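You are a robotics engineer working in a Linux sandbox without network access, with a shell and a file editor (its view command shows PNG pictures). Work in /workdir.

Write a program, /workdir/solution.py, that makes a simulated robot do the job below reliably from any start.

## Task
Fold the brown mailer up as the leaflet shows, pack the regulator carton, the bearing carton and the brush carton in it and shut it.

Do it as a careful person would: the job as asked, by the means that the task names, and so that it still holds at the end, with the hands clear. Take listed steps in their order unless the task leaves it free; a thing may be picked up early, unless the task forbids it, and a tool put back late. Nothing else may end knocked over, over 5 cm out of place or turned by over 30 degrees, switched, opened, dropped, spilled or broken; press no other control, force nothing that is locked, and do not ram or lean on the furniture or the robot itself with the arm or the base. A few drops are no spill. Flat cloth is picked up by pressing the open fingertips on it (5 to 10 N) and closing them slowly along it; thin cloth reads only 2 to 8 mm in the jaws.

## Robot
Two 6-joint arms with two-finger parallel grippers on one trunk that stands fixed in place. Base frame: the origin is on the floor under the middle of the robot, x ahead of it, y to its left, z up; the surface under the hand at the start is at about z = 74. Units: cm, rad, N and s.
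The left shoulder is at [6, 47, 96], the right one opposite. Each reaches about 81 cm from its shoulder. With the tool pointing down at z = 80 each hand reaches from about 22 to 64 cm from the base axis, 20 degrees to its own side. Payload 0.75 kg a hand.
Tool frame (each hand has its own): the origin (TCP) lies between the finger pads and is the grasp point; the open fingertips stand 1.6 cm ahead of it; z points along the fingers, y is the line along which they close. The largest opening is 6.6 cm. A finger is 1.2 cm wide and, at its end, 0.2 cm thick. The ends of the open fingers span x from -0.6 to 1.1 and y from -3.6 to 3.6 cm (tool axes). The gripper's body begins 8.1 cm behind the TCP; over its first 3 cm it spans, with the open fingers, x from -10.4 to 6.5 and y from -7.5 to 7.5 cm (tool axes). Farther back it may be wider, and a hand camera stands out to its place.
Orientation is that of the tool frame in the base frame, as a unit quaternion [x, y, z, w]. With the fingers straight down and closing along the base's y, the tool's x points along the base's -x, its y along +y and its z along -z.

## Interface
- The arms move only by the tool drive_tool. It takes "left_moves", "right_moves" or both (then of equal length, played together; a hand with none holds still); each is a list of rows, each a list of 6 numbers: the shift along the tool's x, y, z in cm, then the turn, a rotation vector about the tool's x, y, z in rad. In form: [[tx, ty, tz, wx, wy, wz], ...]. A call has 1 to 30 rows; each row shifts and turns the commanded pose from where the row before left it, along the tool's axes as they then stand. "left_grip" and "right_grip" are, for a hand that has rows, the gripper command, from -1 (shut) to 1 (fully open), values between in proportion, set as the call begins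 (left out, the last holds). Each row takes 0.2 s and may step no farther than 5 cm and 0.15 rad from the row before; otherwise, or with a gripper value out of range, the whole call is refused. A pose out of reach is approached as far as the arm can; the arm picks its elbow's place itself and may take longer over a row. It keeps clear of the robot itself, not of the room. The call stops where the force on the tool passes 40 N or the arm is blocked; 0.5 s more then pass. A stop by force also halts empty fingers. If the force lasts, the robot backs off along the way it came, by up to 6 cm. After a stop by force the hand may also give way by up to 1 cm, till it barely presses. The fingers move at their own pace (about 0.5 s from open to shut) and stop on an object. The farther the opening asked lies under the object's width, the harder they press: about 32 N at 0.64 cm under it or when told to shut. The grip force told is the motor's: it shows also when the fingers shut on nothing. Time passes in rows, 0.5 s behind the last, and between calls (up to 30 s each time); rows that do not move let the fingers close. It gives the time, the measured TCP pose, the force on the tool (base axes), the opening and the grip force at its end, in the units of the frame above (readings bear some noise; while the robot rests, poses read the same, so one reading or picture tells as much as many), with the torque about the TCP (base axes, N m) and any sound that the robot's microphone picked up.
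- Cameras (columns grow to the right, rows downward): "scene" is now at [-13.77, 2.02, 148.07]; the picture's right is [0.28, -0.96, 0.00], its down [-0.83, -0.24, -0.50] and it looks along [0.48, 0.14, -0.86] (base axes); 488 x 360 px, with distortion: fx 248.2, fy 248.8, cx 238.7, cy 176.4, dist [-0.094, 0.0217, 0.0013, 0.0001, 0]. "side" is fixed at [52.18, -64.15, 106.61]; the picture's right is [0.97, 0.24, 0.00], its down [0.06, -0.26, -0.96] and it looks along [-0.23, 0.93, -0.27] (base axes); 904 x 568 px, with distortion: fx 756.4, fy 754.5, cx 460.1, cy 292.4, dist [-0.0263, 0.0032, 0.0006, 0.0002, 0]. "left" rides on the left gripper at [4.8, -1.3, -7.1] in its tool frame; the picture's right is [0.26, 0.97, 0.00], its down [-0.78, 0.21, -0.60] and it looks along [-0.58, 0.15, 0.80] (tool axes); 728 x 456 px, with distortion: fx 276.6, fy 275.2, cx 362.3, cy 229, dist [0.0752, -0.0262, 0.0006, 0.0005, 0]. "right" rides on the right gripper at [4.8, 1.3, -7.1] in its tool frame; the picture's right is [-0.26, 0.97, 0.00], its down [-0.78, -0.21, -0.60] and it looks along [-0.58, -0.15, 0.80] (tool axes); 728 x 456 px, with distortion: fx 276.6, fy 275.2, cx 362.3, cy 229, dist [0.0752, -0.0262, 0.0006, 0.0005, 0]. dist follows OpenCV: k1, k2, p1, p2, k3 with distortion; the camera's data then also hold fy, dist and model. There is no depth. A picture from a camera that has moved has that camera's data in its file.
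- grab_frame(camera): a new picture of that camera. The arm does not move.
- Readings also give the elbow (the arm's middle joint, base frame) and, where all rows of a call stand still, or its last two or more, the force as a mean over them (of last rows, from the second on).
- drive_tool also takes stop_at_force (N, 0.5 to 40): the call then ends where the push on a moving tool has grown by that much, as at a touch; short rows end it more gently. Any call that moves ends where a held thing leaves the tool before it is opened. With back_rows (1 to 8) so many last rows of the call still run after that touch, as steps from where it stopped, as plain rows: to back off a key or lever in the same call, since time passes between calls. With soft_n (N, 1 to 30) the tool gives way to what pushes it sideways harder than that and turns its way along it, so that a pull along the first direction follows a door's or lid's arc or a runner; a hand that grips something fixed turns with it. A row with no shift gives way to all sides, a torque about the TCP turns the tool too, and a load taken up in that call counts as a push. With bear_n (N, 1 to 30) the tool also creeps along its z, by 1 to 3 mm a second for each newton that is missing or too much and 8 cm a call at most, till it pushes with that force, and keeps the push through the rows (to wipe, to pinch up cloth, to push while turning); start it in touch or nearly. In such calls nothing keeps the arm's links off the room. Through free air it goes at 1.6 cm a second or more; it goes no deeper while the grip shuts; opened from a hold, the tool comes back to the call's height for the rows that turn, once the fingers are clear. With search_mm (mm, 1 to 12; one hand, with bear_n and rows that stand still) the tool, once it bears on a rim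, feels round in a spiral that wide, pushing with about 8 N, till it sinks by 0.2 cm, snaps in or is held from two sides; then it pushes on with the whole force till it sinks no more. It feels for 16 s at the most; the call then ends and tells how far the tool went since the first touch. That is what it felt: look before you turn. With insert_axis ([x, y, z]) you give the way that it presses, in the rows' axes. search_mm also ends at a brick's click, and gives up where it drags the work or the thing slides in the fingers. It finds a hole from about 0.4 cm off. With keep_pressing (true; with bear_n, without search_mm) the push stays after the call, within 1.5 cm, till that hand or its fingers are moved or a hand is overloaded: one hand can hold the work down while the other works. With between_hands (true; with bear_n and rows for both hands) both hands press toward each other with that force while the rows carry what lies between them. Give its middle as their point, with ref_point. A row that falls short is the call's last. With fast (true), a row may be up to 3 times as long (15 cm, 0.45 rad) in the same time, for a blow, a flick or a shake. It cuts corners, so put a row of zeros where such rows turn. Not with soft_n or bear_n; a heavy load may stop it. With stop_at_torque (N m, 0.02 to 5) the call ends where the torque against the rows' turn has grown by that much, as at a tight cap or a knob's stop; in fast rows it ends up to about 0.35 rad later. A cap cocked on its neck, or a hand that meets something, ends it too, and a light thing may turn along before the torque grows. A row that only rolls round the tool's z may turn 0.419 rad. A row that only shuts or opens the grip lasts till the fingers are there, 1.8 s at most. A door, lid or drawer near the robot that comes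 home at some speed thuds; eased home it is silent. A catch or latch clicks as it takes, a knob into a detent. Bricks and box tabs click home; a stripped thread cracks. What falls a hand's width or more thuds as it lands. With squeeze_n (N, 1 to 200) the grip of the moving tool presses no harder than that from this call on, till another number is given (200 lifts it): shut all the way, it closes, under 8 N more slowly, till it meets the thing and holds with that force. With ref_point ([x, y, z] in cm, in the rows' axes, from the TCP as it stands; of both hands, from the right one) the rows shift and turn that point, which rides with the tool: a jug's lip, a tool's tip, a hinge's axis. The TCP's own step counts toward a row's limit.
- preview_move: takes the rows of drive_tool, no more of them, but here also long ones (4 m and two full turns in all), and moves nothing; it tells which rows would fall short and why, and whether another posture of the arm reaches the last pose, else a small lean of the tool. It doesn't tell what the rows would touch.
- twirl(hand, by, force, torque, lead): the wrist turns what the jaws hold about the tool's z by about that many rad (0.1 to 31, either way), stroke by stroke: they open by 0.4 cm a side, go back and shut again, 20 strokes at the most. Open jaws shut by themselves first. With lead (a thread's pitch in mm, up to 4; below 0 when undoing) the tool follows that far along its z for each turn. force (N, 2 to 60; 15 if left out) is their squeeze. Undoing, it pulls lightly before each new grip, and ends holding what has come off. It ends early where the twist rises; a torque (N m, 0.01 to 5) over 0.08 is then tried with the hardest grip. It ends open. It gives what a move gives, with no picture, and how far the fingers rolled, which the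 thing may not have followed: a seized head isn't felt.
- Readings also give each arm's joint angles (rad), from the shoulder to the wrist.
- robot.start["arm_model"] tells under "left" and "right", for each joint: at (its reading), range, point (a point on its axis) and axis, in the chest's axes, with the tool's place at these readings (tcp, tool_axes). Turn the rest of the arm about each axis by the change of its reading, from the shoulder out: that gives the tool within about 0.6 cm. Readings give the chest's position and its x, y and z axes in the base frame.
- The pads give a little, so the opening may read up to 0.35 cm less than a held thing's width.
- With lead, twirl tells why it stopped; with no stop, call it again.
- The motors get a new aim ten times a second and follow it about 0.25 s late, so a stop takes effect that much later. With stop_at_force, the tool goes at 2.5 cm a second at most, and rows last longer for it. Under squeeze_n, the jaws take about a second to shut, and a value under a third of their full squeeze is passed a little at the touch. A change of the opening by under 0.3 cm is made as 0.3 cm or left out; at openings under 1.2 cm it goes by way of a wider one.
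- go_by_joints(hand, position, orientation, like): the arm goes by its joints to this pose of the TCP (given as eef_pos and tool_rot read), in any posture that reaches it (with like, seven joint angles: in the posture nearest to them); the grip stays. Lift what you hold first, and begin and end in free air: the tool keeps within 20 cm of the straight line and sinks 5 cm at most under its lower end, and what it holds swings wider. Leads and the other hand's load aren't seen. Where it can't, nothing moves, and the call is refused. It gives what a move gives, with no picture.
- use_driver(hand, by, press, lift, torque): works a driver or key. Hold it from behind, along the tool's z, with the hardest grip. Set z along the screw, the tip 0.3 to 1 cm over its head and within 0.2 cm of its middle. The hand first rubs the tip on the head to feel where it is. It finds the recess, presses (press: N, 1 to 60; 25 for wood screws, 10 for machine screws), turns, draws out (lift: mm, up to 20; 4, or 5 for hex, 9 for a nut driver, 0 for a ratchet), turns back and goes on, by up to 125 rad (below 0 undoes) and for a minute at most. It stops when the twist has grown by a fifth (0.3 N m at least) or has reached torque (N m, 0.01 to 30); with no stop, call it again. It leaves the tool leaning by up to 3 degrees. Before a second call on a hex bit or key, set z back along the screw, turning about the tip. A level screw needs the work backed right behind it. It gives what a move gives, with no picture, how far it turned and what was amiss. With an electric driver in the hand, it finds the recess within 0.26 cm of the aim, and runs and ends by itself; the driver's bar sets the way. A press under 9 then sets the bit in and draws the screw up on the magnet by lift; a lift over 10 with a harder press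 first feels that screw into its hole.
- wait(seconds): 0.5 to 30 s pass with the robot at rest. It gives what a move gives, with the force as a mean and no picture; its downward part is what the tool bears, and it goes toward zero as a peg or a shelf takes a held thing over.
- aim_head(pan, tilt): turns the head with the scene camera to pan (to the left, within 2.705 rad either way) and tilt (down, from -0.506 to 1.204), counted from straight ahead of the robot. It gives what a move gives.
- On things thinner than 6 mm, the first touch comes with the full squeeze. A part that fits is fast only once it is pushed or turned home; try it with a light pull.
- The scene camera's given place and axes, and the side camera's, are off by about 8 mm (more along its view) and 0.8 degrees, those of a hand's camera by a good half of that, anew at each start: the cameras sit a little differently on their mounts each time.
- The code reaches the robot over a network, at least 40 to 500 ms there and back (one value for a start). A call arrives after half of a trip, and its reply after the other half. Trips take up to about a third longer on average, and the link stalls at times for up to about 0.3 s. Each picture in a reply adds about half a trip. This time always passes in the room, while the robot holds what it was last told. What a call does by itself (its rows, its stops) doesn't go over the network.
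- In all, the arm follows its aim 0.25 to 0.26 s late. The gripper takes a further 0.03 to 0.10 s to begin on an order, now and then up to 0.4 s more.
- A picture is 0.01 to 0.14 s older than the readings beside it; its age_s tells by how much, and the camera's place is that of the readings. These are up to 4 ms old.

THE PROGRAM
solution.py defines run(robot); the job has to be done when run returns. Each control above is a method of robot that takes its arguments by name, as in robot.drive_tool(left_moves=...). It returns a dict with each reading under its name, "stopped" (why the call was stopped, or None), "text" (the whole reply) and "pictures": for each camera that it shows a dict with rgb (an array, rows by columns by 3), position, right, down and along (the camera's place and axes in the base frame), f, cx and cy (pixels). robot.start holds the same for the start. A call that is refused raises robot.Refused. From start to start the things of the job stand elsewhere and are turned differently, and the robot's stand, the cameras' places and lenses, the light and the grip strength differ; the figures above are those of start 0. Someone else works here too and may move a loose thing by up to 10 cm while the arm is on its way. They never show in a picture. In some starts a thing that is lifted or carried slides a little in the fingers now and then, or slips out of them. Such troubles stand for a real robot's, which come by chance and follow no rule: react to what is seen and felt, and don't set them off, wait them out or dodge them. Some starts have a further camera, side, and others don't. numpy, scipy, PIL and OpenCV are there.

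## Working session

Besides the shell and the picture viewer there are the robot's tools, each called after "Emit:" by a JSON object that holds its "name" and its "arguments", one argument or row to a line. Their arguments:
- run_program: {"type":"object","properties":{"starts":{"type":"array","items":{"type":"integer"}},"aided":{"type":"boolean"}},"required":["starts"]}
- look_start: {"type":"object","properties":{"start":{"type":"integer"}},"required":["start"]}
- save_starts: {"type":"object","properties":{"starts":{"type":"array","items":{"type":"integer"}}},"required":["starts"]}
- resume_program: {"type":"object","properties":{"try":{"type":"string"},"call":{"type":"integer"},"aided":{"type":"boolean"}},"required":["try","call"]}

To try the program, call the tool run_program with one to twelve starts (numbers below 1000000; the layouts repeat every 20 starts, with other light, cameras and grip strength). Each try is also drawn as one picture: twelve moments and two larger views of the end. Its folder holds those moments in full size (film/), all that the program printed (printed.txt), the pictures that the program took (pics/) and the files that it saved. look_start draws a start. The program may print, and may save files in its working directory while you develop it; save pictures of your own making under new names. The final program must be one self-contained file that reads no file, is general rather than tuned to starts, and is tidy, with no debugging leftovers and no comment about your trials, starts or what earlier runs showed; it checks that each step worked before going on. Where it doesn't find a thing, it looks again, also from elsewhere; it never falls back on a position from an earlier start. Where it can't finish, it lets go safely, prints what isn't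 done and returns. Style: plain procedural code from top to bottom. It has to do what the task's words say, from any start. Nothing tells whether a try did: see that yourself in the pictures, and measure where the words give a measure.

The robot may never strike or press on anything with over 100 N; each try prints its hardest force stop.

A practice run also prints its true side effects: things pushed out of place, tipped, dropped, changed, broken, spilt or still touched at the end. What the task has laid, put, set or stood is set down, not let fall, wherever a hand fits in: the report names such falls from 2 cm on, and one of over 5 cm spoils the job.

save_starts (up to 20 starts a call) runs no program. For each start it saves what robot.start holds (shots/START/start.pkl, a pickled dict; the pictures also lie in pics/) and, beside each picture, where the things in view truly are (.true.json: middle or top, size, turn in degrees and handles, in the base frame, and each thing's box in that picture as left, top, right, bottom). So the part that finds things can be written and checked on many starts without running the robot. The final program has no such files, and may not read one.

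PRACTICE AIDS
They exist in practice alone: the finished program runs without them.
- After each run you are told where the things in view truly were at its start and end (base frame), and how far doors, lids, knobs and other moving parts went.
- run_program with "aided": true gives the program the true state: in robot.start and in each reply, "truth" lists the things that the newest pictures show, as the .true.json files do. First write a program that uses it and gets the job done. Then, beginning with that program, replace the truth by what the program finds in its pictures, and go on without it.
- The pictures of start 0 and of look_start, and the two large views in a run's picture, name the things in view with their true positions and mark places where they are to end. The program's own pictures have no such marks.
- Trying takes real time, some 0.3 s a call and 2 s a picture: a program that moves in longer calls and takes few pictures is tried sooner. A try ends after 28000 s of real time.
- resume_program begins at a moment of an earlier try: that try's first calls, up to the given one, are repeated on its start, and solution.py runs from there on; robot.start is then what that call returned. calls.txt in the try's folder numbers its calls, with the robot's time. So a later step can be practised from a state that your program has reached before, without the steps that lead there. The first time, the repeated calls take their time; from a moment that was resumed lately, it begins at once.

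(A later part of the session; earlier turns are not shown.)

Emit:
{"name": "run_program", "arguments": {
  "starts": [4,2],
  "aided": true
}}

```text
start 4: the program ran to its end; ended at 482 s after 185 calls; force stops 0; side effects: none; picture: runs/061_start4/film.png
truly, at the start (base frame, cm): brown mailer middle [34.0, 11.1, 74.1], turned -37.0 degrees; regulator carton middle [57.8, -4.1, 75.0], turned 32.0 degrees; brown mailer inside top [34.3, 11.4, 74.3], turned -37.0 degrees; bearing carton middle [66.3, 16.4, 74.8], turned 69.0 degrees; brush carton middle [62.5, 7.0, 74.8], turned 99.0 degrees; brown mailer right front ear middle [37.5, -2.7, 74.1], turned to -0.0 degrees (shut 90.0, open 0.0); brown mailer front wall middle [28.6, 3.8, 74.1], turned to -0.0 degrees (shut 90.0, open 0.0); brown mailer right outer wall middle [43.9, 3.7, 74.1], turned to -0.0 degrees (shut 90.0, open 0.0); brown mailer right wall top middle [46.9, 1.4, 74.1], turned to 0.0 degrees (shut 90.0, open 0.0); brown mailer right inner wall middle [49.9, -0.8, 74.1], turned to 0.0 degrees (shut 90.0, open 0.0); brown mailer back wall middle [39.5, 18.4, 74.1], turned to -0.0 degrees (shut 90.0, open 0.0); brown mailer left back ear middle [30.5, 24.8, 74.1], turned to 0.0 degrees (shut 90.0, open 0.0); brown mailer lid middle [44.8, 25.5, 74.1], turned to -0.0 degrees (shut 90.0, open 0.0); brown mailer left lid wing middle [36.6, 31.6, 74.1], turned to 0.0 degrees (shut 90.0, open 0.0); brown mailer left outer wall middle [24.2, 18.4, 74.1], turned to -0.0 degrees (shut 90.0, open 0.0); brown mailer right back ear middle [48.2, 11.7, 74.1], turned to 0.0 degrees (shut 90.0, open 0.0)
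truly, at the end (base frame, cm): brown mailer middle [39.0, 9.6, 74.1], turned -91.0 degrees; regulator carton middle [56.4, -7.2, 75.0], turned 67.0 degrees; brown mailer inside top [39.4, 9.6, 74.3], turned -91.0 degrees; bearing carton middle [66.3, 16.4, 74.8], turned 69.0 degrees; brush carton middle [62.5, 7.0, 74.8], turned 99.0 degrees; brown mailer front wall middle [29.9, 9.7, 74.2], turned to 0.0 degrees (shut 90.0, open 0.0); brown mailer left front ear middle [30.3, 20.8, 74.2], turned to 1.1 degrees (shut 90.0, open 0.0); brown mailer right front ear middle [29.8, -1.3, 74.2], turned to 0.7 degrees (shut 90.0, open 0.0); brown mailer left outer wall middle [39.2, 21.9, 74.2], turned to 0.1 degrees (shut 90.0, open 0.0); brown mailer right inner wall middle [38.6, -10.1, 75.0], turned to 14.2 degrees (shut 90.0, open 0.0); brown mailer left wall top middle [39.3, 25.7, 74.2], turned to -1.0 degrees (shut 90.0, open 0.0); brown mailer right wall top middle [38.7, -6.5, 74.2], turned to 0.7 degrees (shut 90.0, open 0.0); brown mailer back wall middle [47.0, 9.4, 76.7], turned to 47.1 degrees (shut 90.0, open 0.0); brown mailer right outer wall middle [38.8, -2.7, 74.2], turned to 0.0 degrees (shut 90.0, open 0.0); brown mailer left back ear middle [47.1, 20.4, 76.6], turned to -0.0 degrees (shut 90.0, open 0.0); brown mailer left inner wall middle [39.4, 29.3, 75.0], turned to 15.3 degrees (shut 90.0, open 0.0)
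truly, parts that move: brown mailer right front ear turns from 90 (shut) to 0 (open) degrees: -0 at the start, -0 to 0.8 on the way, 0.7 at the end; brown mailer front wall turns from 90 (shut) to 0 (open) degrees: -0 at the start, -0 to 1.5 on the way, 0 at the end; brown mailer right outer wall turns from 90 (shut) to 0 (open) degrees: -0 at the start, -1.7 to 1 on the way, 0 at the end; brown mailer right wall top turns from 90 (shut) to 0 (open) degrees: 0 at the start, 0 to 11.4 on the way, 0.7 at the end; brown mailer right inner wall turns from 90 (shut) to 0 (open) degrees: 0 at the start, 0 to 35.9 on the way, 14.2 at the end; brown mailer back wall turns from 90 (shut) to 0 (open) degrees: -0 at the start, -0.1 to 118.8 on the way, 47.1 at the end; brown mailer left back ear turns from 90 (shut) to 0 (open) degrees: 0 at the start, 0 to 0 on the way, -0 at the end; brown mailer lid turns from 90 (shut) to 0 (open) degrees: -0 at the start, -0.9 to 11 on the way, -0.7 at the end

start 2: the program ran to its end; ended at 738 s after 341 calls; force stops 3, the hardest at 46 N; side effects: mailer front is still touched; picture: runs/061_start2/film.png
truly, at the start (base frame, cm): brown mailer middle [38.8, 20.9, 74.1], turned -12.0 degrees; regulator carton middle [47.6, -6.7, 75.0], turned 156.0 degrees; brown mailer inside top [38.9, 21.3, 74.3], turned -12.0 degrees; bearing carton middle [64.0, 9.5, 74.8], turned 22.0 degrees; brush carton middle [56.7, 1.9, 74.8], turned -107.0 degrees; brown mailer front wall middle [36.9, 12.0, 74.1], turned to 0.0 degrees (shut 90.0, open 0.0); brown mailer right front ear middle [47.8, 9.9, 74.1], turned to -0.0 degrees (shut 90.0, open 0.0); brown mailer back wall middle [40.6, 29.8, 74.1], turned to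 -0.0 degrees (shut 90.0, open 0.0); brown mailer left back ear middle [29.8, 31.9, 74.1], turned to 0.0 degrees (shut 90.0, open 0.0); brown mailer left front ear middle [26.2, 14.3, 74.1], turned to -0.0 degrees (shut 90.0, open 0.0); brown mailer left outer wall middle [26.7, 23.4, 74.1], turned to -0.0 degrees (shut 90.0, open 0.0); brown mailer lid middle [42.4, 38.6, 74.1], turned to -0.0 degrees (shut 90.0, open 0.0); brown mailer left lid wing middle [32.4, 40.6, 74.1], turned to 0.0 degrees (shut 90.0, open 0.0); brown mailer left wall top middle [23.0, 24.1, 74.1], turned to 0.0 degrees (shut 90.0, open 0.0); brown mailer right back ear middle [51.4, 27.5, 74.1], turned to 0.0 degrees (shut 90.0, open 0.0); brown mailer left inner wall middle [19.4, 24.9, 74.1], turned to 0.0 degrees (shut 90.0, open 0.0)
truly, at the end (base frame, cm): brown mailer middle [37.9, 9.3, 74.1], turned -94.0 degrees; regulator carton middle [50.5, -14.4, 75.0], turned -93.0 degrees; brown mailer inside top [38.3, 9.3, 74.3], turned -94.0 degrees; bearing carton middle [63.7, 8.8, 74.8], turned 64.0 degrees; brush carton middle [56.7, 1.9, 74.8], turned -107.0 degrees; brown mailer left front ear middle [35.4, 18.3, 77.5], turned to 83.8 degrees (shut 90.0, open 0.0); brown mailer front wall middle [32.2, 9.8, 77.6], turned to 89.8 degrees (shut 90.0, open 0.0); brown mailer left back ear middle [42.3, 17.6, 77.9], turned to 88.0 degrees (shut 90.0, open 0.0); brown mailer left outer wall middle [38.8, 21.6, 74.2], turned to 0.4 degrees (shut 90.0, open 0.0); brown mailer right wall top middle [36.8, -4.4, 79.4], turned to 31.3 degrees (shut 90.0, open 0.0); brown mailer left wall top middle [39.1, 25.4, 74.2], turned to -0.9 degrees (shut 90.0, open 0.0); brown mailer back wall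 middle [44.1, 8.9, 77.6], turned to 79.6 degrees (shut 90.0, open 0.0); brown mailer right inner wall middle [37.1, -1.6, 81.5], turned to 71.3 degrees (shut 90.0, open 0.0); brown mailer right lid wing middle [44.4, -1.3, 86.5], turned to 20.6 degrees (shut 90.0, open 0.0); brown mailer right front ear middle [34.1, 0.9, 77.5], turned to 85.9 degrees (shut 90.0, open 0.0); brown mailer left lid wing middle [46.8, 18.9, 86.3], turned to -0.5 degrees (shut 90.0, open 0.0)
truly, parts that move: brown mailer front wall turns from 90 (shut) to 0 (open) degrees: 0 at the start, 0 to 147.2 on the way, 89.8 at the end; brown mailer right front ear turns from 90 (shut) to 0 (open) degrees: -0 at the start, -21.4 to 165 on the way, 85.9 at the end; brown mailer back wall turns from 90 (shut) to 0 (open) degrees: -0 at the start, -0 to 156.5 on the way, 79.6 at the end; brown mailer left back ear turns from 90 (shut) to 0 (open) degrees: 0 at the start, -53.9 to 172 on the way, 88 at the end; brown mailer left front ear turns from 90 (shut) to 0 (open) degrees: -0 at the start, -21.4 to 163.5 on the way, 83.8 at the end; brown mailer left outer wall turns from 90 (shut) to 0 (open) degrees: -0 at the start, -0.1 to 1 on the way, 0.4 at the end; brown mailer lid turns from 90 (shut) to 0 (open) degrees: -0 at the start, -1 to 10.8 on the way, -0.9 at the end; brown mailer left lid wing turns from 90 (shut) to 0 (open) degrees: 0 at the start, -3.6 to 1.1 on the way, -0.5 at the end
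```

```bash
cd /workdir; cat lg.py; grep -E "MARK|FAILED|rejected|refind" runs/061_start4/log.txt | cut -c1-250;  python lg.py 061_start4 "g0:" | cut -c1-220 | tail -60
```

```text
import sys,re,glob
d=sorted(glob.glob('runs/'+sys.argv[1]+'*'))[-1]; L=open(d+'/log.txt').read().split('\n')
a,b=(sys.argv[2].split(':')+[''])[:2] if len(sys.argv)>2 else ('','')
keys=sys.argv[3].split(',') if len(sys.argv)>3 else None
on=not a or not any(l.startswith(f'MARK {a} ') for l in L); last=None; prev={}
for l in L:
    if l.startswith(f'MARK {a} '): on=True
    if not on: continue
    l=re.sub(r' +',' ',l.replace("'",'')).replace('[ ','[').replace(' ]',']')
    m=re.search(r'\[(-?[\d.]+), (-?[\d.]+), (7[\d.]+|8[\d.]+)\] (-?[\d.]+) (\d+)(.*)',l)
    if m:
        pose=[float(x) for x in m.groups()[:5]]; now=dict((k,float(v)) for k,v in re.findall(r'(\w+)=(-?[\d.]+)',m[6]))
        moved=last is None or max(abs(pose[0]-last[0]),abs(pose[1]-last[1]),abs(pose[2]-last[2]))>0.25 or abs(pose[3]-last[3])>0.9 or abs(pose[4]-last[4])>1.5
        ch={k:v for k,v in now.items() if (abs(v-prev.get(k,0))>2.5 if keys is None else k in keys)}; prev.update(ch)
        l=l[:m.start()]+(f"@{pose[0]},{pose[1]},{pose[2]} {pose[3]:.0f}/{pose[4]:.0f} " if moved else '')+' '.join(f'{k}={v:.0f}' for k,v in ch.items())
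        if moved: last=pose
    if not l.startswith(' down [') and not l.startswith(' route'): print(l[:190].replace('points=','n').replace(' share=','/').replace('.0/','/'))
    if b and l.startswith(f'MARK {b} '): break
MARK v 26 t 70.3 bent 0
   refind 1.06 [ 33.5   11.   -36.58]
MARK c 57 t 135.9 bent 0
MARK sh 57 t 135.9 bent 0
MARK k0 81 t 197.8 bent 0
MARK g0 110 t 261.9 bent 0
FAILED [('stage_D', 19), ('lift_edges', 159), ('lift_edge', 154)] Stuck('the front panel does not come up')
MARK g0 110 t 261.9 bent 0
 view 22 right n157/1.0 wrong=1.5 back=52.5 innerR=1.9 [39.09 8.14 -90.36] err [-0.41 0.04 -0.36]
 115 under @39.5,8.1,74.1 -90/0 bw=54 tf=13 rlw=4
 117 pinch 0.26 @39.5,8.5,74.2 -91/0 rwt=10 riw=13
 118 bent riw=36
 119 set @39.5,9.4,74.1 -91/0 rwt=1 riw=15
 view 23 right n152/1.0 wrong=1.8 back=48.4 innerR=15.3 [39.11 9.27 -90.86] err [-0.39 -0.13 0.14]
 view 24 left n114/1.0 wrong=0.3 back=48.3 innerL=0.2 [39.08 9.15 -90.92] err [-0.42 -0.25 0.08]
 130 squeezed [-0.13 -0.05 0.13] w 6.15 11.8 
 131 48 [0.32 0.03 0.26] w 6.14 11.8 bw=49 liw=47
 132 set liw=15
 view 25 left n126/1.0 wrong=0.3 back=48.2 innerL=12.9 [39.08 9.2 -90.94] err [-0.42 -0.2 0.06]
 view 26 left n124/1.0 wrong=0.3 back=48.2 front=0.3 [39.09 9.18 -90.92] err [-0.41 -0.22 0.08]
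 144 squeezed [0.06 -0.08 0.17] w 5.7 12.7 
145 l aim [-2.94 -8.8 2.92] err [-0.96 0.51 -1.63] F [-4. -4. 2.] w 0.09
 145 48 [-0.96 0.51 -1.63] w 0.09 0.1 
 146 set 
 view 27 left n121/1.0 wrong=0.4 back=47.6 front=-0.2 [38.96 9.21 -91.02] err [-0.34 -0.19 -0.02]
 157 squeezed [-0.08 -0.25 0.2] w 5.59 10.9 
158 l aim [-3.08 -8.97 2.95] err [-1.12 0.5 -1.53] F [-2. -2. 1.] w 0.0
 158 48 [-1.12 0.5 -1.53] w 0.0 0.9 @39.2,9.5,74.1 -91/0 
 159 set 
 view 28 left n119/1.0 wrong=0.2 back=47.0 front=-0.5 [38.84 9.26 -90.98] err [-0.36 -0.24 0.02]
 170 squeezed [0.09 -0.01 0.18] w 5.75 12.3 
171 l aim [-2.91 -8.73 2.93] err [-0.92 0.73 -1.36] F [-3. -4. 2.] w 1.17
 171 48 [-0.92 0.73 -1.36] w 1.17 0.1 
 172 set 
 view 29 left n125/1.0 wrong=0.3 back=47.1 front=-0.1 [38.78 9.3 -91.05] err [-0.32 -0.2 -0.05]
 183 squeezed [0.09 -0.12 0.16] w 5.85 12.3 
184 l aim [-2.91 -8.84 2.9] err [-0.91 0.68 -1.45] F [-1. -2. 0.] w 1.05
 184 48 [-0.91 0.68 -1.45] w 1.05 0.1 
 185 set 
FAILED [(stage_D, 19), (lift_edges, 159), (lift_edge, 154)] Stuck(the front panel does not come up)
```

```bash
cd /workdir; grep -E "MARK|FAILED|rejected|refind" runs/061_start2/log.txt | cut -c1-250; awk '/MARK e4/{f=1} f' runs/061_start2/log.txt | cut -c1-200 | head -75
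```

```text
MARK v 27 t 63.5 bent 0
   refind 1.14 [ 39.    21.   -11.28]
MARK c 74 t 144.8 bent 0
MARK sh 74 t 144.8 bent 0
MARK k0 98 t 199.0 bent 0
MARK g0 127 t 257.1 bent 0
MARK g 166 t 351.3 bent 0
MARK d 186 t 387.5 bent 0
MARK f 205 t 430.1 bent 0
MARK e2 222 t 471.4 bent 0
MARK e4 246 t 526.5 bent 0
MARK rb 262 t 569.2 bent 0
FAILED [('stage_j', 35), ('lock_side', 155)] ValueError('the right wall does not lock')
MARK e4 246 t 526.5 bent 0
  view 35 right points=142.0 share=0.9 wrong=0.4 back=66.5 innerR=14.3 [ 38.53  10.09 -91.45] err [0.13 0.09 0.55]
   down [ 0.06 -0.12 -0.07]
    252 scooped [38.5, 10.1, 74.2] -91.0 0 fw=90.3 rfe=84.7 bw=65.8 lbe=88.3 lfe=84.0 l=0.6 llw=-0.7 lwt=-1.0 rbe=82.3 liw=14.9 tf=11.0 rlw=3.6 rwt=10.3 riw=60.1
    253 astride [38.5, 10.1, 74.2] -91.0 0 fw=90.4 rfe=84.7 bw=66.4 lbe=88.3 lfe=84.0 l=0.6 llw=-0.7 lwt=-1.0 rbe=82.3 liw=14.9 tf=11.0 rlw=3.6 row=3.0 rwt=8.5 riw=66.3
    254 pinch 0.18 [16.3 -1.3  4.2] [38.5, 10.1, 74.2] -91.0 0 fw=90.4 rfe=84.7 bw=66.4 lbe=88.3 lfe=84.0 l=0.6 llw=-0.7 lwt=-1.0 rbe=82.3 liw=14.9 tf=11.0 rlw=3.6 row=3.0 rwt=11.5 riw=73.9
    255 90 [38.4, 10.0, 74.2] -92.0 0 fw=90.8 rfe=89.3 bw=66.4 lbe=88.3 lfe=84.0 low=0.4 lwt=-1.0 rbe=87.9 liw=14.9 row=86.6 rwt=-3.1 riw=7.2
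    257 free [38.4, 10.0, 74.2] -92.0 0 fw=90.4 rfe=86.0 bw=66.5 lbe=88.3 lfe=84.0 low=0.4 lwt=-1.0 rbe=82.3 liw=14.9 row=39.7 rwt=1.4 riw=31.2
    260 pushed [38.4, 10.0, 74.2] -92.0 0 fw=90.5 rfe=85.8 bw=91.8 lbe=88.3 lfe=84.0 low=0.4 l=2.6 llw=-0.6 lwt=-1.0 rbe=82.3 liw=14.9 tf=11.0 rlw=3.6 row=39.7 rwt=1.4 riw=31.2
    261 free [38.4, 10.0, 74.2] -92.0 0 fw=90.4 bw=91.8 low=0.4 lwt=-1.0 liw=14.9 row=39.7 rwt=1.4 riw=31.2
MARK rb 262 t 569.2 bent 0
    264 first [ 6.8 -0.3 10.6] [ 3. -2.  3.] [39.0, 10.6, 74.2] -88.0 0 fw=90.2 rfe=89.0 bw=91.8 lbe=88.2 lfe=84.0 lwt=-1.0 rbe=86.7 liw=14.9 row=82.8 rwt=6.7 riw=51.1
    265 iron 6 [ 6.1 -1.1  9.1] [ 2. -2.  5.] [39.0, 10.5, 74.2] -88.0 0 fw=90.3 rfe=90.0 bw=91.8 lbe=88.2 lfe=84.0 lwt=-1.0 rbe=90.8 liw=14.9 row=90.4 rwt=11.5 riw=67.8
    266 iron 29 [ 5.8 -1.2  8.6] [ 1.  3. 30.] [39.0, 10.5, 74.1] -88.0 0 fw=90.1 rfe=89.5 bw=70.9 lbe=88.2 lfe=84.0 lwt=-1.0 rbe=94.6 liw=14.9 row=89.0 rwt=60.2 riw=37.0
    267 iron 27 [ 5.4 -1.2  7.9] [-0.  0. 25.] [39.0, 10.5, 74.1] -88.0 0 fw=90.1 rfe=89.5 bw=71.0 lbe=88.2 lfe=84.0 lwt=-1.0 rbe=97.0 liw=14.9 row=89.7 rwt=61.3 riw=40.9
    268 iron 24 [ 5.3 -1.2  7.6] [ 0. -1. 23.] [39.0, 10.5, 74.1] -88.0 0 fw=90.2 rfe=89.6 bw=71.0 lbe=88.2 lfe=84.0 lwt=-1.0 rbe=96.3 liw=14.9 row=90.0 rwt=57.7 riw=53.2
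    269 free [39.0, 10.5, 74.2] -88.0 0 fw=90.5 rfe=86.9 bw=70.8 lbe=88.2 lfe=84.0 lwt=-1.0 rbe=96.3 liw=14.9 row=90.0 rwt=31.2 riw=32.8
    272 first w 6.59 0.0 [12.3 -2.6  7.9] [39.0, 10.5, 74.2] -88.0 0 fw=90.5 rfe=87.7 bw=70.8 lbe=88.2 lfe=84.0 lwt=-1.0 rbe=82.3 liw=14.9 row=60.7 rwt=41.2 riw=43.7
    273 flat w 6.59 0.1 [ 6.8 -2.3  5.7] [39.0, 10.5, 74.2] -88.0 0 fw=90.5 rfe=89.4 bw=70.8 lbe=88.2 lfe=84.0 lwt=-1.0 rbe=89.1 liw=14.9 row=88.0 rwt=49.7 riw=54.7
    274 5.7 w 5.66 0.2 [ 6.3 -2.3  5.3] [39.0, 10.5, 74.2] -88.0 0 fw=90.5 rfe=89.4 bw=70.8 lbe=88.2 lfe=84.0 lwt=-1.0 rbe=88.5 liw=14.9 row=87.5 rwt=53.6 riw=59.3
    275 4.8 w 4.77 1.5 [ 6.3 -2.3  3.9] [39.0, 10.5, 74.1] -88.0 0 fw=90.4 rfe=89.5 bw=70.9 lbe=88.2 lfe=84.0 lwt=-1.0 rbe=93.0 liw=14.9 row=89.9 rwt=47.2 riw=85.4
276 r aim [ 7.   -2.47  2.23] err [-0.57  0.29  1.21] F [ 7. -5. 11.] w 4.14
    276 4.0 w 4.14 3.9 [ 6.4 -2.2  3.4] [39.0, 10.5, 74.1] -88.0 0 fw=90.4 rfe=90.0 bw=71.0 lbe=88.2 lfe=84.0 lwt=-1.0 rbe=92.8 liw=14.9 row=90.3 rwt=40.7 riw=99.8
277 r aim [ 7.4  -2.46  1.6 ] err [-0.69  0.31  1.75] F [11. -6. 17.] w 3.63
    277 3.2 w 3.63 15.7 [ 6.7 -2.2  3.3] [39.0, 10.5, 74.1] -88.0 0 fw=90.4 rfe=89.5 bw=71.1 lbe=88.2 lfe=84.0 lwt=-1.0 rbe=89.7 liw=14.9 row=89.5 rwt=37.6 riw=108.4
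278 r aim [ 8.4  -2.42  4.05] err [-1.07 -1.06 -0.62] F [-13.   3.  -5.] w 3.15
    278 shut w 3.15 23.6 [ 7.3 -3.5  3.4] [38.3, 9.9, 74.2] -93.0 0 fw=90.5 rfe=89.5 bw=71.2 lbe=88.2 lfe=84.0 lwt=-1.0 rbe=89.3 liw=14.9 row=89.5 rwt=36.5 riw=112.4
279 r aim [ 8.4  -2.42  4.05] err [-1.06 -1.08 -0.6 ] F [-13.   4.  -7.] w 3.15
    279 wait w 3.15 23.4 [ 7.3 -3.5  3.4] [38.3, 9.9, 74.2] -93.0 0 fw=90.5 rfe=89.5 bw=71.4 lbe=88.2 lfe=84.0 lwt=-1.0 rbe=89.3 liw=14.9 row=89.5 rwt=36.5 riw=112.4
280 r aim [ 8.4  -2.42  4.05] err [-1.07 -1.23 -0.35] F [-10.   2.  -4.] w 3.48
    280 eased w 3.48 8.5 [ 7.3 -3.6  3.7] [38.2, 9.7, 74.2] -93.0 0 fw=90.1 rfe=89.5 bw=71.5 lbe=88.2 lfe=84.0 lwt=-1.0 rbe=89.2 liw=14.9 row=89.3 rwt=35.6 riw=108.9
281 r aim [ 8.4  -2.42  3.55] err [-1.03 -1.23  0.17] F [-2. -3. 14.] w 3.4
    281 down w 3.4 6.9 [ 7.4 -3.6  3.7] [38.2, 9.7, 74.1] -93.0 0 fw=89.8 rfe=89.5 bw=71.6 lbe=88.2 lfe=84.0 lwt=-1.0 rbe=89.2 liw=14.9 row=89.3 rwt=35.5 riw=109.2
282 r aim [ 8.4  -2.42  3.05] err [-1.04 -1.21  0.61] F [ 2. -5. 20.] w 3.4
    282 down w 3.4 6.9 [ 7.4 -3.6  3.7] [38.2, 9.7, 74.1] -93.0 0 fw=89.7 rfe=89.5 bw=71.7 lbe=88.2 lfe=84.0 lwt=-1.0 rbe=89.3 liw=14.9 row=89.3 rwt=36.0 riw=109.2
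283 r aim [ 8.4  -2.42  2.55] err [-1.06 -1.11  0.87] F [ 2. -4. 21.] w 3.51
    283 down w 3.51 9.8 [ 7.3 -3.5  3.4] [38.2, 9.7, 74.1] -93.0 0 fw=89.7 rfe=89.5 bw=71.8 lbe=88.2 lfe=84.0 lwt=-1.0 rbe=89.3 liw=14.9 row=89.3 rwt=36.4 riw=109.3
284 r aim [ 8.4  -2.42  2.2 ] err [-1.2  -0.98  0.53] F [-0. -2.  6.] w 3.85
    284 opened w 3.85 13.9 [ 7.2 -3.4  2.7] [38.2, 9.7, 74.1] -94.0 0 fw=89.7 rfe=89.5 bw=72.0 lbe=88.2 lfe=84.0 lwt=-1.0 rbe=89.3 liw=14.9 row=89.4 rwt=35.4 riw=111.2
285 r aim [ 8.4 -2.2 10. ] err [ 0.24  0.16 -1.54] F [ 6. -4. -0.] w 3.59 stopped in row 4 (right hand): the held thing left the tool; the commanded pose is now the measured one
    285 free [38.1, 9.3, 74.3] -94.0 1 fw=89.0 rfe=87.6 bw=72.0 lbe=88.1 lfe=83.9 low=1.0 l=0.4 llw=-0.6 lwt=-1.0 rbe=82.3 liw=14.9 tf=11.0 rlw=19.5 row=67.9 rwt=33.5 riw=69.3
    288 first [ 6.7 -0.5 10.7] [ 3. -2.  2.] [37.9, 9.4, 74.2] -94.0 0 fw=89.6 rfe=86.2 bw=74.3 lbe=88.1 lfe=83.9 lwt=-1.0 rbe=73.6 liw=14.9 row=49.2 rwt=32.2 riw=67.9
    289 iron 6 [ 6.2 -1.   9.2] [ 2. -1.  5.] [37.9, 9.4, 74.2] -94.0 0 fw=89.6 rfe=86.1 bw=73.9 lbe=88.1 lfe=83.9 lwt=-1.0 rbe=77.6 liw=14.9 row=48.6 rwt=36.2 riw=78.3
    290 iron 29 [ 5.7 -1.   9. ] [ 9. -3. 38.] [37.9, 9.4, 74.2] -94.0 0 fw=89.7 rfe=86.4 bw=73.3 lbe=88.1 lfe=83.9 lwt=-1.0 rbe=87.6 liw=14.9 row=51.4 rwt=45.6 riw=68.8
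291 r aim [ 5.7  -0.76  7.98] err [-0.19 -0.31  1.5 ] F [0. 0. 1.] w 0.0 stopped in row 2 (right hand): the force on the tool passed its limit at 42 N (the readings are from after the
    291 iron 27 [ 5.5 -1.1  9.5] [0. 0. 1.] [37.9, 9.4, 74.2] -94.0 0 fw=89.9 rfe=86.7 bw=73.3 lbe=88.1 lfe=83.9 lwt=-1.0 rbe=83.4 liw=14.9 row=52.6 rwt=36.3 riw=74.1
    292 iron 24 [ 5.1 -1.   8.2] [-5.  1. 28.] [37.9, 9.4, 74.2] -94.0 0 fw=89.7 rfe=86.6 bw=73.2 lbe=88.1 lfe=83.9 lwt=-1.0 rbe=86.6 liw=14.9 row=53.4 rwt=27.4 riw=86.7
    293 free [37.9, 9.4, 74.2] -94.0 0 fw=89.8 rfe=85.1 bw=74.0 lbe=88.1 lfe=83.9 lwt=-0.9 rbe=86.6 liw=15.0 row=53.4 rwt=27.5 riw=58.9
    296 first w 6.59 0.1 [12.3 -2.6  7.8] [37.9, 9.4, 74.2] -94.0 0 fw=89.8 rfe=86.6 bw=74.0 lbe=88.1 lfe=83.9 lwt=-0.9 rbe=77.1 liw=15.0 row=52.5 rwt=32.9 riw=68.7
    297 flat w 6.59 0.3 [ 7.  -2.2  5.7] [37.9, 9.4, 74.2] -94.0 0 fw=89.8 rfe=88.9 bw=77.2 lbe=88.1 lfe=83.9 lwt=-0.9 rbe=119.8 liw=15.0 row=81.9 rwt=34.1 riw=73.9
    298 5.7 w 5.81 2.5 [ 6.5 -2.1  5.5] [38.0, 9.4, 74.2] -94.0 0 fw=89.8 rfe=90.0 bw=81.3 lbe=88.1 lfe=83.9 lwt=-0.9 rbe=133.6 liw=15.0 row=90.4 rwt=28.9 riw=78.5
299 r aim [ 6.59 -2.48  3.35] err [-0.4   0.69  2.22] F [15. -7. 19.] w 5.51
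    299 4.8 w 5.51 19.0 [ 6.2 -1.8  5.6] [38.2, 9.7, 74.1] -94.0 0 fw=89.3 rfe=146.0 bw=81.6 lbe=88.1 lfe=83.9 lwt=-0.9 rbe=133.4 liw=15.0 row=91.5 rwt=18.1 riw=90.1
300 r aim [ 7.   -2.47  2.23] err [-0.88  0.73  3.48] F [ 19. -10.  29.] w 5.44
    300 4.0 w 5.44 26.1 [ 6.1 -1.7  5.7] [38.3, 9.7, 74.1] -94.0 0 fw=89.3 rfe=149.9 bw=81.8 lbe=88.1 lfe=83.9 lwt=-0.9 rbe=132.9 liw=15.0 row=91.6 rwt=17.8 riw=90.7
301 r aim [ 7.4  -2.46  1.6 ] err [-1.29  0.74  4.15] F [ 22. -13.  30.] w 5.44
    301 3.2 w 5.44 26.3 [ 6.1 -1.7  5.7] [38.3, 9.7, 74.1] -94.0 0 fw=89.4 rfe=149.8 bw=82.0 lbe=88.1 lfe=83.9 lwt=-0.9 rbe=132.2 liw=15.0 row=91.6 rwt=18.1 riw=90.6
    302 shut w 2.96 25.9 [ 8.1 -2.4  6.8] [37.7, 9.1, 74.2] -95.0 0 fw=89.6 rfe=108.9 bw=79.7 lbe=88.0 lfe=83.9 lwt=-0.9 rbe=121.0 liw=15.0 row=90.9 rwt=-0.7 riw=109.4
    303 wait w 2.92 26.0 [ 8.1 -2.4  6.8] [37.7, 9.1, 74.2] -95.0 0 fw=89.6 rfe=108.9 bw=79.8 lbe=88.0 lfe=83.9 lwt=-0.9 rbe=120.4 liw=15.0 row=90.9 rwt=-0.7 riw=109.6
    304 eased w 3.0 9.7 [ 8.1 -2.4  6.8] [37.7, 9.1, 74.2] -95.0 0 fw=89.7 rfe=94.7 bw=80.0 lbe=88.0 lfe=83.9 lwt=-0.9 rbe=120.3 liw=15.0 row=90.5 rwt=5.2 riw=104.0
    305 down w 3.03 8.1 [ 8.  -2.4  6.8] [37.7, 9.2, 74.2] -95.0 0 fw=89.6 rfe=101.0 bw=80.5 lbe=88.0 lfe=83.9 lwt=-0.9 rbe=121.9 liw=15.0 row=90.6 rwt=11.7 riw=98.0
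306 r aim [ 8.4  -2.42  5.45] err [-0.43  0.03  1.32] F [ 5. -4. 23.] w 3.07
    306 down w 3.07 8.4 [ 8.  -2.4  6.8] [37.7, 9.2, 74.2] -95.0 0 fw=89.4 rfe=109.9 bw=80.9 lbe=88.0 lfe=83.9 lwt=-0.9 rbe=122.8 liw=15.0 row=90.9 rwt=13.9 riw=96.0
307 r aim [ 8.4  -2.42  4.95] err [-0.49  0.06  1.78] F [ 8. -6. 28.] w 3.11
    307 down w 3.11 9.6 [ 7.9 -2.4  6.7] [37.8, 9.2, 74.1] -95.0 0 fw=89.4 rfe=114.1 bw=81.3 lbe=88.0 lfe=83.9 lwt=-0.9 rbe=123.5 liw=15.0 row=91.0 rwt=17.6 riw=92.5
308 r aim [ 8.4  -2.42  2.2 ] err [-0.75  0.15  4.35] F [ 4. -4.  4.] w 3.59 stopped in row 3 (right hand): the force on the tool passed its limit at 46 N (the readings are from after the
    308 opened w 3.59 1.9 [ 7.7 -2.3  6.6] [37.8, 9.2, 74.1] -95.0 0 fw=89.5 rfe=110.5 bw=82.4 lbe=88.0 lfe=83.8 lwt=-0.9 rbe=126.4 liw=15.0 row=90.9 rwt=29.7 riw=79.7
    309 free [37.8, 9.3, 74.2] -95.0 0 fw=89.5 rfe=87.7 bw=82.4 lbe=88.0 lfe=83.8 llw=-0.6 lwt=-0.9 rbe=83.4 liw=15.0 tf=11.0 rlw=19.4 row=67.4 rwt=21.8 riw=72.2
    312 first [ 6.7 -0.5 10.8] [ 4. -2.  2.] [37.8, 9.2, 74.2] -95.0 0 fw=89.7 rfe=87.1 bw=79.1 lbe=88.0 lfe=83.8 lwt=-0.9 rbe=82.3 liw=15.0 row=59.0 rwt=21.9 riw=72.3
    313 iron 6 [ 6.3 -0.9  9.3] [ 6. -3.  9.] [37.8, 9.2, 74.2] -95.0 0 fw=89.7 rfe=86.9 bw=79.1 lbe=88.0 lfe=83.8 lwt=-0.9 rbe=83.9 liw=15.0 row=56.5 rwt=31.4 riw=82.7
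314 r aim [ 6.02 -0.81  8.83] err [-0.13  0.1   0.21] F [ 2. -0.  2.] w 0.04 stopped in row 4 (right hand): the force on the tool passed its limit at 44 N (the readings are from after the
    314 iron 29 [ 5.9 -0.7  9. ] [ 2. -0.  2.] [37.8, 9.3, 74.2] -95.0 0 fw=89.8 rfe=86.8 bw=79.1 lbe=88.0 lfe=83.8 lwt=-0.9 rbe=86.7 liw=15.0 row=54.6 rwt=54.6 riw=59.1
    315 iron 27 [ 5.5 -0.7  8.3] [-3.  2. 25.] [37.8, 9.3, 74.1] -95.0 0 fw=89.7 rfe=87.1 bw=79.3 lbe=88.0 lfe=83.8 lwt=-0.9 rbe=89.4 liw=15.0 row=58.2 rwt=25.8 riw=88.7
    316 iron 24 [ 5.4 -0.7  8.1] [-2.  1. 23.] [37.8, 9.3, 74.1] -95.0 0 fw=89.7 rfe=87.1 bw=79.5 lbe=88.0 lfe=83.8 lwt=-0.9 rbe=90.8 liw=15.0 row=58.7 rwt=25.3 riw=89.3
    317 free [37.8, 9.3, 74.1] -95.0 0 fw=89.9 rfe=85.4 bw=78.5 lbe=88.0 lfe=83.8 lwt=-0.9 rbe=90.8 liw=15.0 row=58.7 rwt=30.9 riw=60.5
```

```bash
cd /workdir; for r in 059_start0 058_start10 051_start10; do echo == $r; python lg.py $r "e4:s2" bw,row,rwt,riw | cut -c1-130| head -24; done; for r in 059_start0 051_start10 061_start2; do echo == $r; python lg.py $r "g0:g" | cut -c1-130 | grep -E "squeezed|48 |set|under|pinch|bent"; done; python lg.py 061_start2 "g:e4" bw,fw,lbe,rbe | cut -c1-120 | grep -v " aim "
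```

```text
== 059_start0
MARK e4 294 t 541.4
 view 44 right n140/1.0 wrong=1.7 back=65.5 innerR=14.9 [38.06 7.45 -89.73] err [-0.14 -0.25 0.27]
 300 scooped @38.2,7.7,74.2 -90/0 riw=38 rwt=9 row=1 bw=65
 301 pinch 0.2 [16.3 -1. 4.7] @38.0,7.6,74.1 -91/0 riw=79 rwt=9 bw=65
 302 90 riw=10 rwt=-4 row=84 bw=65
 304 free riw=36 rwt=1 row=38 bw=66
 307 pushed riw=36 rwt=1 row=38 bw=90
 308 free riw=36 rwt=1 row=38 bw=90
MARK rb 309 t 579.2
 311 first [6.9 -0.4 10.5] [2. -2. 2.] riw=61 rwt=7 row=79 bw=90
 312 iron 6 [6.3 -1.2 8.9] [5. -3. 6.] riw=72 rwt=11 row=90 bw=90
 313 iron 29 [5.8 -1.1 8.2] [4. 1. 30.] riw=37 rwt=86 row=88 bw=90
 314 iron 27 [5.6 -1.2 7.4] [2. 0. 24.] riw=25 rwt=94 row=88 bw=88
 315 iron 24 [5.6 -1.2 7.] [-3. 1. 16.] riw=25 rwt=96 row=88 bw=88
 316 free riw=37 rwt=51 row=88 bw=88
 319 first w 6.58 0.0 [12.2 -2.5 7.7] riw=39 rwt=56 row=52 bw=88
 320 flat w 6.61 0.2 [6.8 -2.3 5.7] riw=46 rwt=66 row=75 bw=87
 321 5.7 w 5.71 0.3 [6.5 -2.3 5.2] riw=46 rwt=68 row=83 bw=87
 322 4.8 w 4.82 0.4 [6.6 -2.3 3.5] riw=58 rwt=76 row=86 bw=87
 323 4.0 w 4.03 0.1 [6.9 -2.3 2.4] riw=63 rwt=86 row=88 bw=87
 324 3.2 w 3.28 0.1 [7.3 -2.3 1.7] riw=66 rwt=92 row=89 bw=87
 325 shut w 0.81 32.2 [8.3 -2.5 1.7] riw=112 rwt=68 row=90 bw=86
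 326 wait w 0.81 31.9 [8.3 -2.5 1.7] @37.9,7.5,74.2 -92/0 riw=111 rwt=69 row=90 bw=86
 327 eased w 0.87 9.4 [8.3 -2.6 1.7] riw=111 rwt=69 row=90 bw=86
== 058_start10
resumed /workdir/runs/057_start10/mark_s2.pkl
 view 34 right n113/0.4 [39.14 7.22 -91.69] err [-0.36 -0.78 -0.69]
 261 held 0.24 @39.4,7.9,74.2 -92/0 bw=88 row=90 rwt=81 riw=99
 262 pressed bw=88 row=90 rwt=81 riw=99
 263 left alone bw=88 row=90 rwt=81 riw=99
 view 35 left n161/0.5 innerL=11.9 [39.12 8.06 -92.76] err [-0.28 0.06 -0.76]
 270 scooped bw=88 row=90 rwt=81 riw=99
 271 pinch 0.2 [-16. -0.8 4.9] bw=88 row=90 rwt=81 riw=99
 272 90 @39.4,8.0,74.1 -91/0 bw=88 row=90 rwt=81 riw=99
 274 free bw=88 row=90 rwt=81 riw=99
MARK s3 274 t 562.0
 276 first [-6.8 -0.4 10.6] [-2. -2. 3.] bw=88 row=90 rwt=81 riw=99
 277 iron 6 [-6.1 -1.1 9.2] [-0. -3. 5.] bw=88 row=90 rwt=81 riw=99
 278 iron 29 [-5.6 -1.1 8.4] [-2. 5. 26.] bw=88 row=90 rwt=81 riw=99
 279 iron 27 [-5.5 -1.1 7.6] [6. 8. 20.] bw=88 row=90 rwt=81 riw=99
 280 iron 24 [-5.5 -1.1 7.2] [3. 1. 18.] bw=88 row=90 rwt=81 riw=99
 281 free bw=88 row=90 rwt=81 riw=99
 284 first w 6.58 0.1 [-12.1 -2.2 8.] bw=88 row=90 rwt=81 riw=99
 285 flat w 6.6 0.1 [-6.9 -2.2 5.7] bw=88 row=90 rwt=81 riw=99
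 286 5.7 w 5.71 0.4 [-6.7 -2.2 5.4] bw=88 row=90 rwt=81 riw=99
 287 4.8 w 4.83 0.1 [-6.6 -2.3 3.4] bw=88 row=90 rwt=81 riw=99
 288 4.0 w 3.83 0.3 [-6.9 -2.4 2.4] bw=88 row=90 rwt=81 riw=99
 289 3.2 w 3.23 0.8 [-7.3 -2.4 1.8] bw=88 row=90 rwt=81 riw=99
 290 shut w 0.82 26.4 [-8.3 -3.1 1.8] @39.1,8.4,74.2 -89/0 bw=88 row=90 rwt=81 riw=99
== 051_start10
MARK e4 212 t 430.4
 view 33 right n119/0.4 back=64.2 [39.48 7.34 -90.19] err [-0.32 -0.66 -0.19]
 216 low @39.8,8.1,74.1 -89/0 bw=64 rwt=3 riw=28
 218 pinch 0.2 [16. -2.2 4.4] bw=65 row=9 rwt=15 riw=64
 219 60 @39.6,8.0,74.3 -90/1 bw=65 row=62 rwt=2 riw=24
 220 90 bw=65 row=86 rwt=-2 riw=5
 222 free bw=65 row=40 rwt=3 riw=26
 225 pushed bw=90 row=40 rwt=3 riw=26
 226 free bw=89 row=40 rwt=3 riw=26
MARK rb 227 t 467.7
 230 first w 6.58 0.0 [9.6 -2.2 9.] bw=85 row=89 rwt=8 riw=40
 231 flat w 6.58 0.1 [6.8 -1.9 7.] bw=85 row=90 rwt=16 riw=71
 232 5.7 w 5.69 0.1 [6.3 -2. 5.5] bw=85 row=90 rwt=16 riw=93
 233 4.8 w 4.8 0.3 [6.5 -2.2 3.5] bw=85 row=87 rwt=13 riw=121
 234 4.0 w 4.11 0.7 [6.9 -2.3 2.4] bw=85 row=89 rwt=12 riw=134
 235 3.2 w 3.13 1.9 [7.1 -2.2 2.] bw=85 row=90 rwt=18 riw=137
 236 shut w 0.82 24.3 [8.3 -2.7 1.7] @39.4,7.8,74.2 -92/0 bw=85 row=90 rwt=55 riw=124
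 237 wait w 0.82 24.1 [8.4 -2.7 1.7] bw=85 row=90 rwt=58 riw=122
 238 eased w 0.87 9.2 [8.4 -2.9 1.8] bw=86 row=90 rwt=59 riw=120
 239 down w 0.89 9.3 [8.4 -2.8 1.6] bw=86 row=90 rwt=60 riw=120
 240 down w 0.89 8.8 [8.4 -2.8 1.6] bw=86 row=90 rwt=60 riw=119
 241 down w 0.9 7.5 [8.4 -2.7 1.] bw=86 row=90 rwt=60 riw=119
 242 opened w 3.52 0.5 [8.7 -2.8 1.5] bw=86 row=90 rwt=50 riw=119
 243 free bw=86 row=51 rwt=33 riw=75
== 059_start0
 181 squeezed [0.23 -0.03 0.09] w 5.68 11.6 @38.6,7.7,74.2 -91/0 bw=53 tf=12
 182 48 [-0.46 -0.06 0.31] w 5.66 11.3 riw=46
 183 set @38.5,7.5,74.1 -90/0 riw=14
 194 squeezed [-0.13 -0.13 0.1] w 5.82 10.4 
 195 48 [0.23 0.04 0.36] w 5.8 11.9 liw=48
 196 set liw=14
 208 squeezed [-0.1 -0.09 0.1] w 5.82 10.8 
 209 48 [-0.05 0.53 0.28] w 5.8 12.7 fw=47
 210 set bw=48 fw=14
== 051_start10
 113 squeezed [-0.17 -0.12 0.09] w 5.88 11.9 @39.9,7.9,74.2 -90/0 bw=53 riw=19 tf=14
 114 48 [0.3 0.04 0.31] w 5.87 10.6 liw=47
 115 set liw=14
 127 squeezed [-0.15 -0.09 0.05] w 5.92 11.6 
 128 48 [0.04 0.47 0.24] w 5.91 11.4 fw=47
 129 set fw=14
== 061_start2
MARK g0 127 t 257.1 bent 0
 132 under @38.8,8.3,74.1 -92/0 bw=52 tf=13 rlw=3
 134 pinch 0.26 @38.8,8.8,74.2 -92/0 rwt=10 riw=13
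 135 bent rwt=13 riw=34
 136 set @38.9,9.9,74.2 -93/0 riw=12
 147 squeezed [-0.17 -0.13 0.12] w 6.14 12.7 
 148 48 [0.39 -0.01 0.22] w 6.14 12.3 bw=47 liw=47
 149 set liw=14
 161 squeezed [-0.04 -0.11 0.23] w 5.55 12.1 
 162 48 [0.06 0.33 0.32] w 5.51 11.7 fw=47
 163 set fw=14
MARK g 166 t 351.3 bent 0
MARK g 166 t 351.3 bent 0
 view 29 right n146/1.0 wrong=0.5 back=45.8 front=13.4 [38.79 10.3 -92.37] err [-0.01 0.3 0.63]
 view 30 left n100/1.0 wrong=0.3 back=46.2 [38.74 10.15 -92.31] err [-0.06 0.15 0.69]
 177 152 @38.8,10.0,74.1 -93/0 fw=14 bw=140 lbe=-5 rbe=-5
 179 14 139 [-4.2 0.7 4.2] F [11.0, -2.8, 10.5] fw=14 bw=145 lbe=-16 rbe=-16
 180 22 142 [-4.2 0.5 4.1] F [13.2, -3.3, 13.9] fw=14 bw=147 lbe=-21 rbe=-21
 181 28 144 [-4.2 0.3 3.9] F [17.6, -5.4, 17.4] fw=14 bw=149 lbe=-27 rbe=-27
 182 31 147 [-4.2 0.1 3.7] F [17.0, -5.1, 23.8] @38.7,10.0,74.1 -92/0 fw=14 bw=151 lbe=-33 rbe=-33
 183 31 149 [-4.2 -0. 3.4] F [16.0, -3.7, 21.6] fw=14 bw=153 lbe=-42 rbe=-42
 184 31 152 [-4.2 -0.2 3.1] F [16.7, -6.9, 17.2] fw=14 bw=156 lbe=-54 rbe=-54
 184 top fw=14 bw=156 lbe=-54 rbe=-54
 185 free @38.5,10.0,74.2 -91/0 fw=14 bw=92 lbe=-32 rbe=-32
MARK d 186 t 387.5 bent 0
 view 31 left n113/1.0 wrong=0.2 back=91.6 front=13.0 backearL=-32.4 [38.42 10.13 -91.14] err [-0.08 0.13 -0.14]
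 195 40 @38.6,10.0,74.2 -92/0 fw=42 bw=91 lbe=-32 rbe=-32
 196 110 fw=99 bw=91 lbe=-32 rbe=-32
 197 free fw=48 bw=91 lbe=-32 rbe=-32
 199 150 fw=136 bw=91 lbe=-32 rbe=-32
 201 14 141 [4.2 -1. 4.1] F [-5.9, -2.8, 3.8] fw=143 bw=91 lbe=-32 rbe=-32
 202 22 141 [4.1 -0.9 4.] F [-7.7, -4.6, 5.4] fw=144 bw=91 lbe=-32 rbe=-32
 203 28 142 [4.1 -0.7 3.9] F [-10.2, -4.8, 10.4] fw=145 bw=91 lbe=-32 rbe=-32
 204 31 144 [4.1 -0.6 3.7] F [-12.0, -5.8, 13.6] fw=147 bw=91 lbe=-32 rbe=-32
 204 top fw=147 bw=91 lbe=-32 rbe=-32
 205 free fw=84 bw=90 lbe=-32 rbe=-32
MARK f 205 t 430.1 bent 0
 view 32 left n113/1.0 wrong=0.2 back=90.2 front=83.8 backearL=-32.5 frontearL=-8.8 [38.46 10.2 -91.67] err [-0.14 0.2 0
 211 30 bw=90 lbe=18 rbe=-32
 212 90 bw=90 lbe=84 rbe=-32
 213 135 bw=78 lbe=142 rbe=-32
 214 160 bw=77 lbe=172 rbe=-32
 215 free bw=77 lbe=88 rbe=-32
 218 30 fw=90
 219 90 fw=87
 220 135 fw=76
 221 160 fw=70
 222 free fw=70
MARK e2 222 t 471.4 bent 0
 view 33 left n137/1.0 wrong=0.3 back=78.4 front=69.4 [38.49 10.39 -91.77] err [-0.11 0.39 0.23]
 228 held 0.18 @38.4,10.0,74.2 -91/0 fw=91 bw=79 lbe=88 rbe=-32
 229 pressed fw=91 bw=79 lbe=88 rbe=-32
 view 34 right n118/1.0 wrong=1.7 back=80.2 backearR=-32.0 frontearR=-9.3 [38.62 10.29 -91.39] err [0.22 0.29 -0.39]
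 235 30 bw=87 lbe=88 rbe=17
 236 90 bw=88 lbe=88 rbe=81
 237 135 bw=70 lbe=88 rbe=138
 238 160 bw=60 lbe=88 rbe=160
 239 free bw=60 lbe=88 rbe=82
 242 30 fw=90
 243 90 fw=90
 244 135 fw=90
 245 160 fw=90
 246 free fw=90
MARK e4 246 t 526.5 bent 0
```

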